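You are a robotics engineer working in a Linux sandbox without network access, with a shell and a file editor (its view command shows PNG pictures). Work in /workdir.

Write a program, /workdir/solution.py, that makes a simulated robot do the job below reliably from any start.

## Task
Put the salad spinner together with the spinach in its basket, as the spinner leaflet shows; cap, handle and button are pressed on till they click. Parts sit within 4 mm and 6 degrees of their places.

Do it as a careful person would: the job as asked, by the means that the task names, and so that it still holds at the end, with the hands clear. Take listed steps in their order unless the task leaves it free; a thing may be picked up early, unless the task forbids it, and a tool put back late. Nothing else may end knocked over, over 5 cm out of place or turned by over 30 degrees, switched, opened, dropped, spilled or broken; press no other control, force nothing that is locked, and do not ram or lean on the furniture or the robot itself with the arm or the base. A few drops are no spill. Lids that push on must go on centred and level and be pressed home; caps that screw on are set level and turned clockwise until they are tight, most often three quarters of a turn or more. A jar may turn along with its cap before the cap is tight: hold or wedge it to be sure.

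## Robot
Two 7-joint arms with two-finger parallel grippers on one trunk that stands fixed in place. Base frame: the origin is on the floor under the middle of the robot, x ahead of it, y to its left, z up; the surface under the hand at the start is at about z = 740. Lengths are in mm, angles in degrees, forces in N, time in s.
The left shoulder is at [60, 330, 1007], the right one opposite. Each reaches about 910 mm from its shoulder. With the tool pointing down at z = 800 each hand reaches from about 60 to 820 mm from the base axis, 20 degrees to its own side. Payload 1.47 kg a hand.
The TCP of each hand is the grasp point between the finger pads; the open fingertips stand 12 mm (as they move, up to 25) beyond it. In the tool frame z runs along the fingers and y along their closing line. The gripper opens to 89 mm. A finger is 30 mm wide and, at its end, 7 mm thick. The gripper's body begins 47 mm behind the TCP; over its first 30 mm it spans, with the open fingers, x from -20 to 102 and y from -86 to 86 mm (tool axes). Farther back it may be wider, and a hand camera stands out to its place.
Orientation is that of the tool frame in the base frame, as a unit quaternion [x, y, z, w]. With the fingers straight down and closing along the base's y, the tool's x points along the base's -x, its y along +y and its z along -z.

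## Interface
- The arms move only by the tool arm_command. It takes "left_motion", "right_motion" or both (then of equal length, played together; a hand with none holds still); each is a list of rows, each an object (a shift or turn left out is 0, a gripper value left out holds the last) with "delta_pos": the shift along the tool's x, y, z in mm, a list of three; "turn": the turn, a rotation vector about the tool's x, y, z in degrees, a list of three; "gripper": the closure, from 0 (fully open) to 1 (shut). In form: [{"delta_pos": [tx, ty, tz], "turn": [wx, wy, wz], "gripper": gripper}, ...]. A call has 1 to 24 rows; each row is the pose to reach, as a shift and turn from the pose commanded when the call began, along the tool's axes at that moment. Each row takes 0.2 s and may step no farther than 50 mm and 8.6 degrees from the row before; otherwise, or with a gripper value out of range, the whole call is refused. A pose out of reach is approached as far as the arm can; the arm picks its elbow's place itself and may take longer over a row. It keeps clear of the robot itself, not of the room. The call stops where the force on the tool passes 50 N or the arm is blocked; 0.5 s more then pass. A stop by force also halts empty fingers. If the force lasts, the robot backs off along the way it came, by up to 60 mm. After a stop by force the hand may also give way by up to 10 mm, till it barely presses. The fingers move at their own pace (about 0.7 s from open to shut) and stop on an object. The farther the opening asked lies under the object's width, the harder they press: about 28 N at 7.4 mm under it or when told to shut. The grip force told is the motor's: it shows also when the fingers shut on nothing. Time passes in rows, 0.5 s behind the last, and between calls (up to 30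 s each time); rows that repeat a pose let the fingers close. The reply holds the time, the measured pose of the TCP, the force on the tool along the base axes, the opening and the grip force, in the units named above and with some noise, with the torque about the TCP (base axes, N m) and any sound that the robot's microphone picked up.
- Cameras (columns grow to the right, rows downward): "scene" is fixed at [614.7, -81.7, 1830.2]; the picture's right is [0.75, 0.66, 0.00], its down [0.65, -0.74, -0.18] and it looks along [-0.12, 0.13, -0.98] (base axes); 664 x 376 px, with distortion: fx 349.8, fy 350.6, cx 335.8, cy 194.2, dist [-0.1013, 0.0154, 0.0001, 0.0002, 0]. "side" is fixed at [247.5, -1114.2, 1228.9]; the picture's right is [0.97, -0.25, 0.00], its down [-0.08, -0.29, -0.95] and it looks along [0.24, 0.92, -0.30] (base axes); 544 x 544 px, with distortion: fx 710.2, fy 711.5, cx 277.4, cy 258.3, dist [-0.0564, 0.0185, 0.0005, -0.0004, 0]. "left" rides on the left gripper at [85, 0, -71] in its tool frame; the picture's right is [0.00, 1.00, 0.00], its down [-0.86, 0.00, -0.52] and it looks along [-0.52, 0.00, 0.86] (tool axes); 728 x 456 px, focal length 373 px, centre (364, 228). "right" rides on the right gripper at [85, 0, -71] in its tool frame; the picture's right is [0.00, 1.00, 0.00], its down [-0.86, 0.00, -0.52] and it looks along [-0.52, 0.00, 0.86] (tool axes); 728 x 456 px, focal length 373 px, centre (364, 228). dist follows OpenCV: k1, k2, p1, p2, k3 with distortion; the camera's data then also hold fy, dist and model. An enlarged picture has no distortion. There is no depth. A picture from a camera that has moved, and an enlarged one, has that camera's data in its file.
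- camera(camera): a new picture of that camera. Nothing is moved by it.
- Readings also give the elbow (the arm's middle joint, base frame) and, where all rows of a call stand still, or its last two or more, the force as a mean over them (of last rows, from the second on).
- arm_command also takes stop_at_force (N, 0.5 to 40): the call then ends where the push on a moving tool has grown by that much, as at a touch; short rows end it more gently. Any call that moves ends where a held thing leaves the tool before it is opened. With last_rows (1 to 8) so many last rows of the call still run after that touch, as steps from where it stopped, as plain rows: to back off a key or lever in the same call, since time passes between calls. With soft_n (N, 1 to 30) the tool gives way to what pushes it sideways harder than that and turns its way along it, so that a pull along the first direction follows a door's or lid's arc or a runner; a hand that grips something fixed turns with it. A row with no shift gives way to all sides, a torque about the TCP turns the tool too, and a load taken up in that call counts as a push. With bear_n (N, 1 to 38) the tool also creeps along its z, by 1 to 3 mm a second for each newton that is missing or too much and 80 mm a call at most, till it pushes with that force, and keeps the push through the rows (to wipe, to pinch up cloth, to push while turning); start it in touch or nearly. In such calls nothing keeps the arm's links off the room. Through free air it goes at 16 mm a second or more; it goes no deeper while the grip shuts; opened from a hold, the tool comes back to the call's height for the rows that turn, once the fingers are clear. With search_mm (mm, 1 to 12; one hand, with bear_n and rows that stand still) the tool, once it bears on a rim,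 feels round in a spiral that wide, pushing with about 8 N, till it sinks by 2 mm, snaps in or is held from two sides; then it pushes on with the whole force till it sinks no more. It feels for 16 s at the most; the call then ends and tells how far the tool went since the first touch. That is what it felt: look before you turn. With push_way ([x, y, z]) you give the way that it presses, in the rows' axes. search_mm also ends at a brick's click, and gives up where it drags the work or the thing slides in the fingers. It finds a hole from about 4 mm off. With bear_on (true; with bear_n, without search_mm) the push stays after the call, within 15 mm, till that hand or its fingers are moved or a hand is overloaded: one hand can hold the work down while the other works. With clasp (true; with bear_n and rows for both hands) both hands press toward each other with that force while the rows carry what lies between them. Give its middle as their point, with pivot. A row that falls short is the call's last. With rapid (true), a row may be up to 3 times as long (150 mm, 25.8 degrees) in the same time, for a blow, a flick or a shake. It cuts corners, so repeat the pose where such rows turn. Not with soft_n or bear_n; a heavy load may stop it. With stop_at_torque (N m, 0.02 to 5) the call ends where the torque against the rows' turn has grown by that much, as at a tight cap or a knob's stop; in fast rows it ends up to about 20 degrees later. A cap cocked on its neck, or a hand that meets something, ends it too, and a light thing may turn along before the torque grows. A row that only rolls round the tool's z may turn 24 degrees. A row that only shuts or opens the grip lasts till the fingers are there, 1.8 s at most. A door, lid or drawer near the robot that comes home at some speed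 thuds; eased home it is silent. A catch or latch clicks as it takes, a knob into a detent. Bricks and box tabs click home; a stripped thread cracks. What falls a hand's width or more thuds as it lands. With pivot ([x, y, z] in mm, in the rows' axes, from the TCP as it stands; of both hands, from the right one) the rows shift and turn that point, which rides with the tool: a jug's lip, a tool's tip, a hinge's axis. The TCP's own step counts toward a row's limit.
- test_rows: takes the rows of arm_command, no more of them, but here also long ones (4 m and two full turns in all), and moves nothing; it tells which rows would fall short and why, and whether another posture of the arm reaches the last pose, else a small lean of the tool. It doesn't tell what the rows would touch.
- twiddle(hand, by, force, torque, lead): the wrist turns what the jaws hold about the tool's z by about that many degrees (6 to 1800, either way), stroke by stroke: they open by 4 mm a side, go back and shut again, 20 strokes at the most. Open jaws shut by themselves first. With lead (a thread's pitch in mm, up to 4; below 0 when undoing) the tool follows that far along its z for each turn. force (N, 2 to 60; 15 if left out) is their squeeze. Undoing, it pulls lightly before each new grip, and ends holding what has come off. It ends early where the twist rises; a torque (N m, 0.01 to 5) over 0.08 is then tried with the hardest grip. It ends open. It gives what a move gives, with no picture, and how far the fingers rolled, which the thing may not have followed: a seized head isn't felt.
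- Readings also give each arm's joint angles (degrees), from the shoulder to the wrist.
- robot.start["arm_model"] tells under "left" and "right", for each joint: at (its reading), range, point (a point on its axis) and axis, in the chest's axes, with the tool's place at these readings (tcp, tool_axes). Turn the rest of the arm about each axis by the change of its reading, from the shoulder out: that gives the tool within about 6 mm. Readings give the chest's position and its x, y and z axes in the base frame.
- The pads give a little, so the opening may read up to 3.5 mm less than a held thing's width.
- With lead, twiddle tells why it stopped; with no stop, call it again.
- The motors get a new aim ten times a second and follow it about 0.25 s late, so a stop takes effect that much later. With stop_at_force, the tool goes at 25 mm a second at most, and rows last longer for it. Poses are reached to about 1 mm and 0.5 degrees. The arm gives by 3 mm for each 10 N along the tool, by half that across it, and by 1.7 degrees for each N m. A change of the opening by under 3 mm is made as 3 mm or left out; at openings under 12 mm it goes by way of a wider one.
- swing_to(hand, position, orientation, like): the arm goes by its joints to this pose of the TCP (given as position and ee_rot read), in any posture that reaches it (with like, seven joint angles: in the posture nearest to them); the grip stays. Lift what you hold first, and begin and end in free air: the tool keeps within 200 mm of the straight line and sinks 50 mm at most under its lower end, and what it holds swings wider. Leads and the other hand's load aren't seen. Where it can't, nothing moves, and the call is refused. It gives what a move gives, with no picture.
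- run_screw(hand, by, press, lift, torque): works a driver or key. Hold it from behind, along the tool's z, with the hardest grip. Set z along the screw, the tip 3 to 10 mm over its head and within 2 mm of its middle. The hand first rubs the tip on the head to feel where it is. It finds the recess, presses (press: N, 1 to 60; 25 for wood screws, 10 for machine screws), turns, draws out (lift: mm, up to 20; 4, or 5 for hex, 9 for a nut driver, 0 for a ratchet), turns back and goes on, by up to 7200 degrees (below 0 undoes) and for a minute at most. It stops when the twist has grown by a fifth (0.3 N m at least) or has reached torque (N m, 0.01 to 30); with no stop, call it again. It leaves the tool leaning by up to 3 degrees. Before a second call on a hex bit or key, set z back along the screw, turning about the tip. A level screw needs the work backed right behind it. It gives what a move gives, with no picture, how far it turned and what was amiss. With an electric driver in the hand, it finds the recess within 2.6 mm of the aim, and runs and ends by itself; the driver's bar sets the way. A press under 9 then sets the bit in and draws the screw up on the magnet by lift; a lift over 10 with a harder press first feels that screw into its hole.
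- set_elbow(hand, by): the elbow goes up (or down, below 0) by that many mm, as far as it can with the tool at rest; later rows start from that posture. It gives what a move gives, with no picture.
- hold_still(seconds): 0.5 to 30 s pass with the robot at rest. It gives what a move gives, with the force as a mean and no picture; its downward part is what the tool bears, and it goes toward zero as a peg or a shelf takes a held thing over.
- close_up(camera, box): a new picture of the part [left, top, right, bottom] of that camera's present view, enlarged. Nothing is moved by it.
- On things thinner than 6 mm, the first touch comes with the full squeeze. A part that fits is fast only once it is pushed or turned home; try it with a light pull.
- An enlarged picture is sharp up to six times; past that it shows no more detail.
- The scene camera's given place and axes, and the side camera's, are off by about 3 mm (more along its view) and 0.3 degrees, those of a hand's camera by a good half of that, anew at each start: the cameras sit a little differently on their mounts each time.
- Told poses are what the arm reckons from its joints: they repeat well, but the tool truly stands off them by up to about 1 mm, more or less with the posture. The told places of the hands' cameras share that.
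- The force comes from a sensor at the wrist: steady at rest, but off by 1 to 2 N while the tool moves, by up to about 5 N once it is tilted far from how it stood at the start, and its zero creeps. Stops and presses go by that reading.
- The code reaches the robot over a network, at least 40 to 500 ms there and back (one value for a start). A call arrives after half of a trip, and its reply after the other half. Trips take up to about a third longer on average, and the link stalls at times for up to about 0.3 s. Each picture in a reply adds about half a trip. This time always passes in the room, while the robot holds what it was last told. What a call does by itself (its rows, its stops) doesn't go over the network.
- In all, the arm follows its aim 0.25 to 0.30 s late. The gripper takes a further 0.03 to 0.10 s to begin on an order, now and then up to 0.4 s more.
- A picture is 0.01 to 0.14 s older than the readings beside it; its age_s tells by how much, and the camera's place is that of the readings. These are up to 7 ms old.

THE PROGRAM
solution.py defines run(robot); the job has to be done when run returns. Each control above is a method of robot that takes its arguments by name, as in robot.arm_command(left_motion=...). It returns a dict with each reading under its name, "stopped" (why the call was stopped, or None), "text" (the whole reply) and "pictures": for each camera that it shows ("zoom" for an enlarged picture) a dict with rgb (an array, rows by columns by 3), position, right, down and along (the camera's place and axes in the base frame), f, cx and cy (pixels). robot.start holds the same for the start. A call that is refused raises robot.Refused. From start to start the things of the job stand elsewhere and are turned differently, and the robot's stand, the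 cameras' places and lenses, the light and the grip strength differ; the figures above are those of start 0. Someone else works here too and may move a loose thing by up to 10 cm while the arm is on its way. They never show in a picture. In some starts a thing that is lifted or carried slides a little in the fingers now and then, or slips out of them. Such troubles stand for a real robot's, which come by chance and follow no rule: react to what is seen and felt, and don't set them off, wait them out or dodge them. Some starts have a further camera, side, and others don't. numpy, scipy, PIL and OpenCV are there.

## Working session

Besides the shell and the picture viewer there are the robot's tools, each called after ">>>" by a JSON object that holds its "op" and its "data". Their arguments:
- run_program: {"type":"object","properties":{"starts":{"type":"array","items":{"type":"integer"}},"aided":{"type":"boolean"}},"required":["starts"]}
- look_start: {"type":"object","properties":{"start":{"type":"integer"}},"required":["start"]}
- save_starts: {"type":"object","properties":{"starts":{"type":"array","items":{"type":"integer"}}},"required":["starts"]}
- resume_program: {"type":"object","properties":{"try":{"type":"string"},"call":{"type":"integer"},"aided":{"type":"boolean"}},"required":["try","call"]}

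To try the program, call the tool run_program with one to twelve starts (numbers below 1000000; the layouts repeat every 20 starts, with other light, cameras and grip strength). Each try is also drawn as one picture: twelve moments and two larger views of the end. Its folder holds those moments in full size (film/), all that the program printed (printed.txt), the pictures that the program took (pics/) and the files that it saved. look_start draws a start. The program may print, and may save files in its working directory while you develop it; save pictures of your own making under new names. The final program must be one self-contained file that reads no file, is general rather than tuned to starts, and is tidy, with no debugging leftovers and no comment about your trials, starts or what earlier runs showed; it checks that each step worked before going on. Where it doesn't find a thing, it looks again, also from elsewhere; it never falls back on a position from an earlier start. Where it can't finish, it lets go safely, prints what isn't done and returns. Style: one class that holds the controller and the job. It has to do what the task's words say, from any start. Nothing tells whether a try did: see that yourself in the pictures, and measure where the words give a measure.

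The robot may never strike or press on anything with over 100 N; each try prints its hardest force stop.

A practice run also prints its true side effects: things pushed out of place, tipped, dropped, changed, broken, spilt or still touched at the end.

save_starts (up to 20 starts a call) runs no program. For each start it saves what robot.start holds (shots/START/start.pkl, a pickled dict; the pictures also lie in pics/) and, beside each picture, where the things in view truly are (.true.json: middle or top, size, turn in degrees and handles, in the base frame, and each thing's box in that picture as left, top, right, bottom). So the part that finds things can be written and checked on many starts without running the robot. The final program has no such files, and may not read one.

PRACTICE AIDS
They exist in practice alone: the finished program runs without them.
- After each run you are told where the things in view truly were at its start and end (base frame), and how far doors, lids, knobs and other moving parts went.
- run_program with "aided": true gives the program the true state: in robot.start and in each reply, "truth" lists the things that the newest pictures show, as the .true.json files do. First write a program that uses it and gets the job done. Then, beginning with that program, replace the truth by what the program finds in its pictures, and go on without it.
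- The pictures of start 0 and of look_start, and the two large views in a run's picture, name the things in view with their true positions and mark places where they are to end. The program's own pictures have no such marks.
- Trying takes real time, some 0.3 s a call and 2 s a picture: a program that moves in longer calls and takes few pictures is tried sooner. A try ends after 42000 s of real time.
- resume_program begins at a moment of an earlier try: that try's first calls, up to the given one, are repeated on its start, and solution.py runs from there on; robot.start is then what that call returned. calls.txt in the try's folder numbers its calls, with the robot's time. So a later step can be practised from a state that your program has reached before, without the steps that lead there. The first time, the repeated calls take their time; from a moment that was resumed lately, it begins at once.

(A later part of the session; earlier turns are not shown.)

```bash
cd /workdir && grep -nE "click|no longer where|does not go onto" solution.py; sed -n 1440,1590p solution.py
```

```text
5:are pressed till they click. Lengths are in mm, angles in degrees and forces in N; poses are 4 x 4 matrices."""
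635:def step(name, base, seat, width, low, middle, at=0.0, every=15, pitches=PITCHES, sag=0, mark=None, click=False):
642:                  middle=middle, at=at, every=every, pitches=pitches, sag=sag, mark=mark, click=click,
643:                  pose=None, home=None, by_rim=False, taken=False, seated=False, clicked=False)
659:        step('cap', 'wheel', (0, 0, 15), 19, 1.5, 9, mark=teeth, click=True),
660:        step('handle', 'wheel', (CRANK, 0, 14), 23, 17.5, 27.5, mark=crank, click=True),
661:        step('button', 'lid', (SOCKET, 0, 12), 26, 16.5, 24, mark=socket, click=True)]
827:        if self.at_work and re.search('heard:.*(snap|click)', reply['text']):
828:            self.at_work.clicked = True
1158:        """Follow up those of a thing's neighbours that are no longer where they were."""
1316:        raise RuntimeError(f'the {thing.name} is no longer where it was')
1335:        self.held, self.last_hand, thing.taken, thing.clicked = hold, hand, True, False
1416:        raise RuntimeError(f'the {thing.name} does not go onto its seat')
1530:        if thing.click and not thing.clicked:
1534:        """Press a part down with the shut fingers, harder and harder, till it clicks."""
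1545:            if not thing.clicked:
1551:        if not thing.clicked:
1552:            raise RuntimeError(f'the {thing.name} does not click')
1581:            missing = [thing.name for thing in self.steps if not thing.seated or thing.click and not thing.clicked]
            goal = frame([*self.tool(hand)[:2, 3], TRAY], self.tool(hand)[:3, :3])
        self.feel(hand, shifted(goal, -10 * Z))
        self.let_go()

    def confirm(self, hand, thing):
        """See whether a part sits on its seat, and count it to the spinner if it does. Returns whether it is seen."""
        if thing.name == 'spinach':
            return self.count_spinach(hand, thing)
        seat, part = self.seat_of(thing), thing.part
        thing.pose, thing.seated, last = seat, False, thing.pose
        self.look_at(hand, middle_of(thing), 190 + 1.3 * part.radius, slant=15)
        if not self.inspect(hand, thing, tilt=2, turn_known=False, enough=0.56 if part.radius > 35 else 0.4):
            thing.pose = last
            return False
        proud = thing.pose[2, 3] - seat[2, 3] + part.radius * np.radians(lean(thing.pose))
        twist = abs(wrap(bearing(thing.pose[:3, 0]) - bearing(seat[:3, 0]))) * (thing.name in ('lid', 'wheel'))
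        if apart(thing.pose, seat) < 7 and proud < 4.2 and twist < 4:
            thing.pose = level(thing.pose, seat, part)
            if not thing.mark:
                self.move_spinner(shifted(self.bowl.pose, (thing.pose - self.bowl.pose)[:3, 3] * [1, 1, 0]))
            thing.seated = True
        return True

    def bunches_in_basket(self):
        return [thing for thing in self.steps if thing.name == 'spinach' and thing.seated]

    def count_spinach(self, hand, thing):
        """See whether one more bunch hides the basket's floor, and note where the bunches lie."""
        basket = self.named['basket'].pose
        self.look_at(hand, basket[:3, 3], 300)
        hidden = hidden_floor(self.zoom(hand, basket[:3, 3], 65), basket)
        if len(hidden) > self.floor_hidden + 6:
            thing.seated, self.floor_hidden = True, len(hidden)
        for bunch in self.bunches_in_basket():
            if len(hidden):
                bunch.pose = upright(basket[:3, 3] + 33 * heading(hidden[0]) + 3 * Z)
                hidden = hidden[np.abs(wrap(hidden - hidden[0])) >= 60]
        return thing.seated

    def free_seat(self, hand):
        """The seat in the basket, within a hand's reach, that has the most room for a bunch of spinach."""
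        basket = self.named['basket'].pose
        filled = [bearing((inverse(basket) @ bunch.pose)[:3, 3]) for bunch in self.bunches_in_basket()]

        def room(angle):
            stretch = posture(self.shoulder[hand], apply(basket, 31.5 * heading(angle) + 172 * Z), -Z)[0]
            return min([120, *np.abs(wrap(np.subtract(filled, angle)))]) - 10 * max(0, stretch - 641)
        return 31.5 * heading(max(range(0, 360, 5), key=room)) + 8 * Z

    def gauge_base(self, thing):
        """Measure the part that is to carry a thing, with the hand that is going to bring it."""
        base, before = self.named[thing.base], self.named[thing.base].pose
        hand = self.hand_for(middle_of(thing) if thing.pose is not None else before[:3, 3])
        self.look_at(hand, middle_of(base), 190 + 1.5 * base.part.radius, slant=10)
        if self.inspect(hand, base, turn_known=False):
            pose = level(base.pose, before, base.part)
            self.move_spinner(shifted(self.bowl.pose, (pose - before)[:3, 3]))
            base.pose = pose
        else:
            self.watch_spinner(OTHER[hand])

    def fetch(self, thing):
        """Find a part and take it, unless it turns out to be on its seat."""
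        fallen = thing.taken and (thing.pose is None or apart(thing.pose, self.bowl.pose) < 115 + thing.part.radius)
        hand = fallen and self.hand_for(self.bowl.pose[:3, 3])
        if fallen:
            self.watch_spinner(OTHER[hand], needed=False)
        if not (fallen and (self.confirm(hand, thing) or self.search_spinner(hand, thing))):
            if thing.name not in ('spinach', 'gear'):
                self.gauge_base(thing)
            hand = self.find(thing)
        if not thing.seated:
            if thing.name == 'spinach':
                thing.seat = self.free_seat(hand)
            self.take(hand, thing)

    def assemble(self, thing):
        """Bring a part onto its seat, from wherever it is now."""
        self.at_work = thing
        if self.held and self.held.tries <= 0:
            self.set_down()
        if not self.held:
            self.fetch(thing)
        if self.held:
            if not self.held.tries:
                raise RuntimeError(f'the {thing.name} must first be set down in a better pose')
            self.put()
            self.confirm(self.last_hand, thing)
        if not thing.seated:
            raise RuntimeError(f'the {thing.name} is not seen on its seat')
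        if thing.click and not thing.clicked:
            self.press(thing)

    def press(self, thing):
        """Press a part down with the shut fingers, harder and harder, till it clicks."""
        place = apply(thing.pose, thing.part.height * Z) + fingertip(0) * Z
        hand, goal = min(((hand, frame(place, pointing(yaw))) for hand in SIDE for yaw in range(0, 360, 30)),
                         key=lambda choice: self.detour(*choice) + 4 * (choice[0] != self.last_hand))
        self.park(OTHER[hand])
        self.travel(hand, shifted(goal, 20 * Z), 0)
        self.move(hand, shifted(goal, 12 * Z), pace=3)
        if not 2 < self.feel(hand, shifted(goal, -6 * Z), pace=2) < 10:
            raise RuntimeError(f'the {thing.name} is not felt where it was seen')
        forces = []
        for force in (4, 8, 14, 20, 26, 32, 38):
            if not thing.clicked:
                self.bear(hand, force)
                forces.append(force)
        for force in (*forces[-2::-1], 1):
            self.bear(hand, force)
        self.rise(hand, 25)
        if not thing.clicked:
            raise RuntimeError(f'the {thing.name} does not click')

    # ---- the whole job

    def persist(self, action, *arguments):
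        """Do something, and try again when there is trouble."""
        for tries_left in range(11, -1, -1):
            try:
                return action(*arguments)
            except RuntimeError as trouble:
                if not tries_left:
                    raise
                print(f'Trying again: {trouble}.')

    def withdraw(self):
        """Put back what is still held, and take the hands clear."""
        if self.held:
            self.set_down()
        if self.bowl.pose is not None:
            for hand in SIDE:
                self.park(hand)

    def run(self):
        try:
            self.persist(self.survey)
            for thing in self.steps:
                self.persist(self.assemble, thing)
            print('The salad spinner is together.')
        except RuntimeError as trouble:
            missing = [thing.name for thing in self.steps if not thing.seated or thing.click and not thing.clicked]
            print(f'Stopped because {trouble}. Not yet in place:', ', '.join(missing))
        try:
            self.persist(self.withdraw)
        except RuntimeError as trouble:
            print(f'The hands may not be clear: {trouble}.')


def run(robot):
    SpinnerJob(robot).run()
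```

```bash
cd /workdir && md5sum solution.py
```

```text
1f3805fbfd4bf3bba0ba62e8fca60e53  solution.py
```

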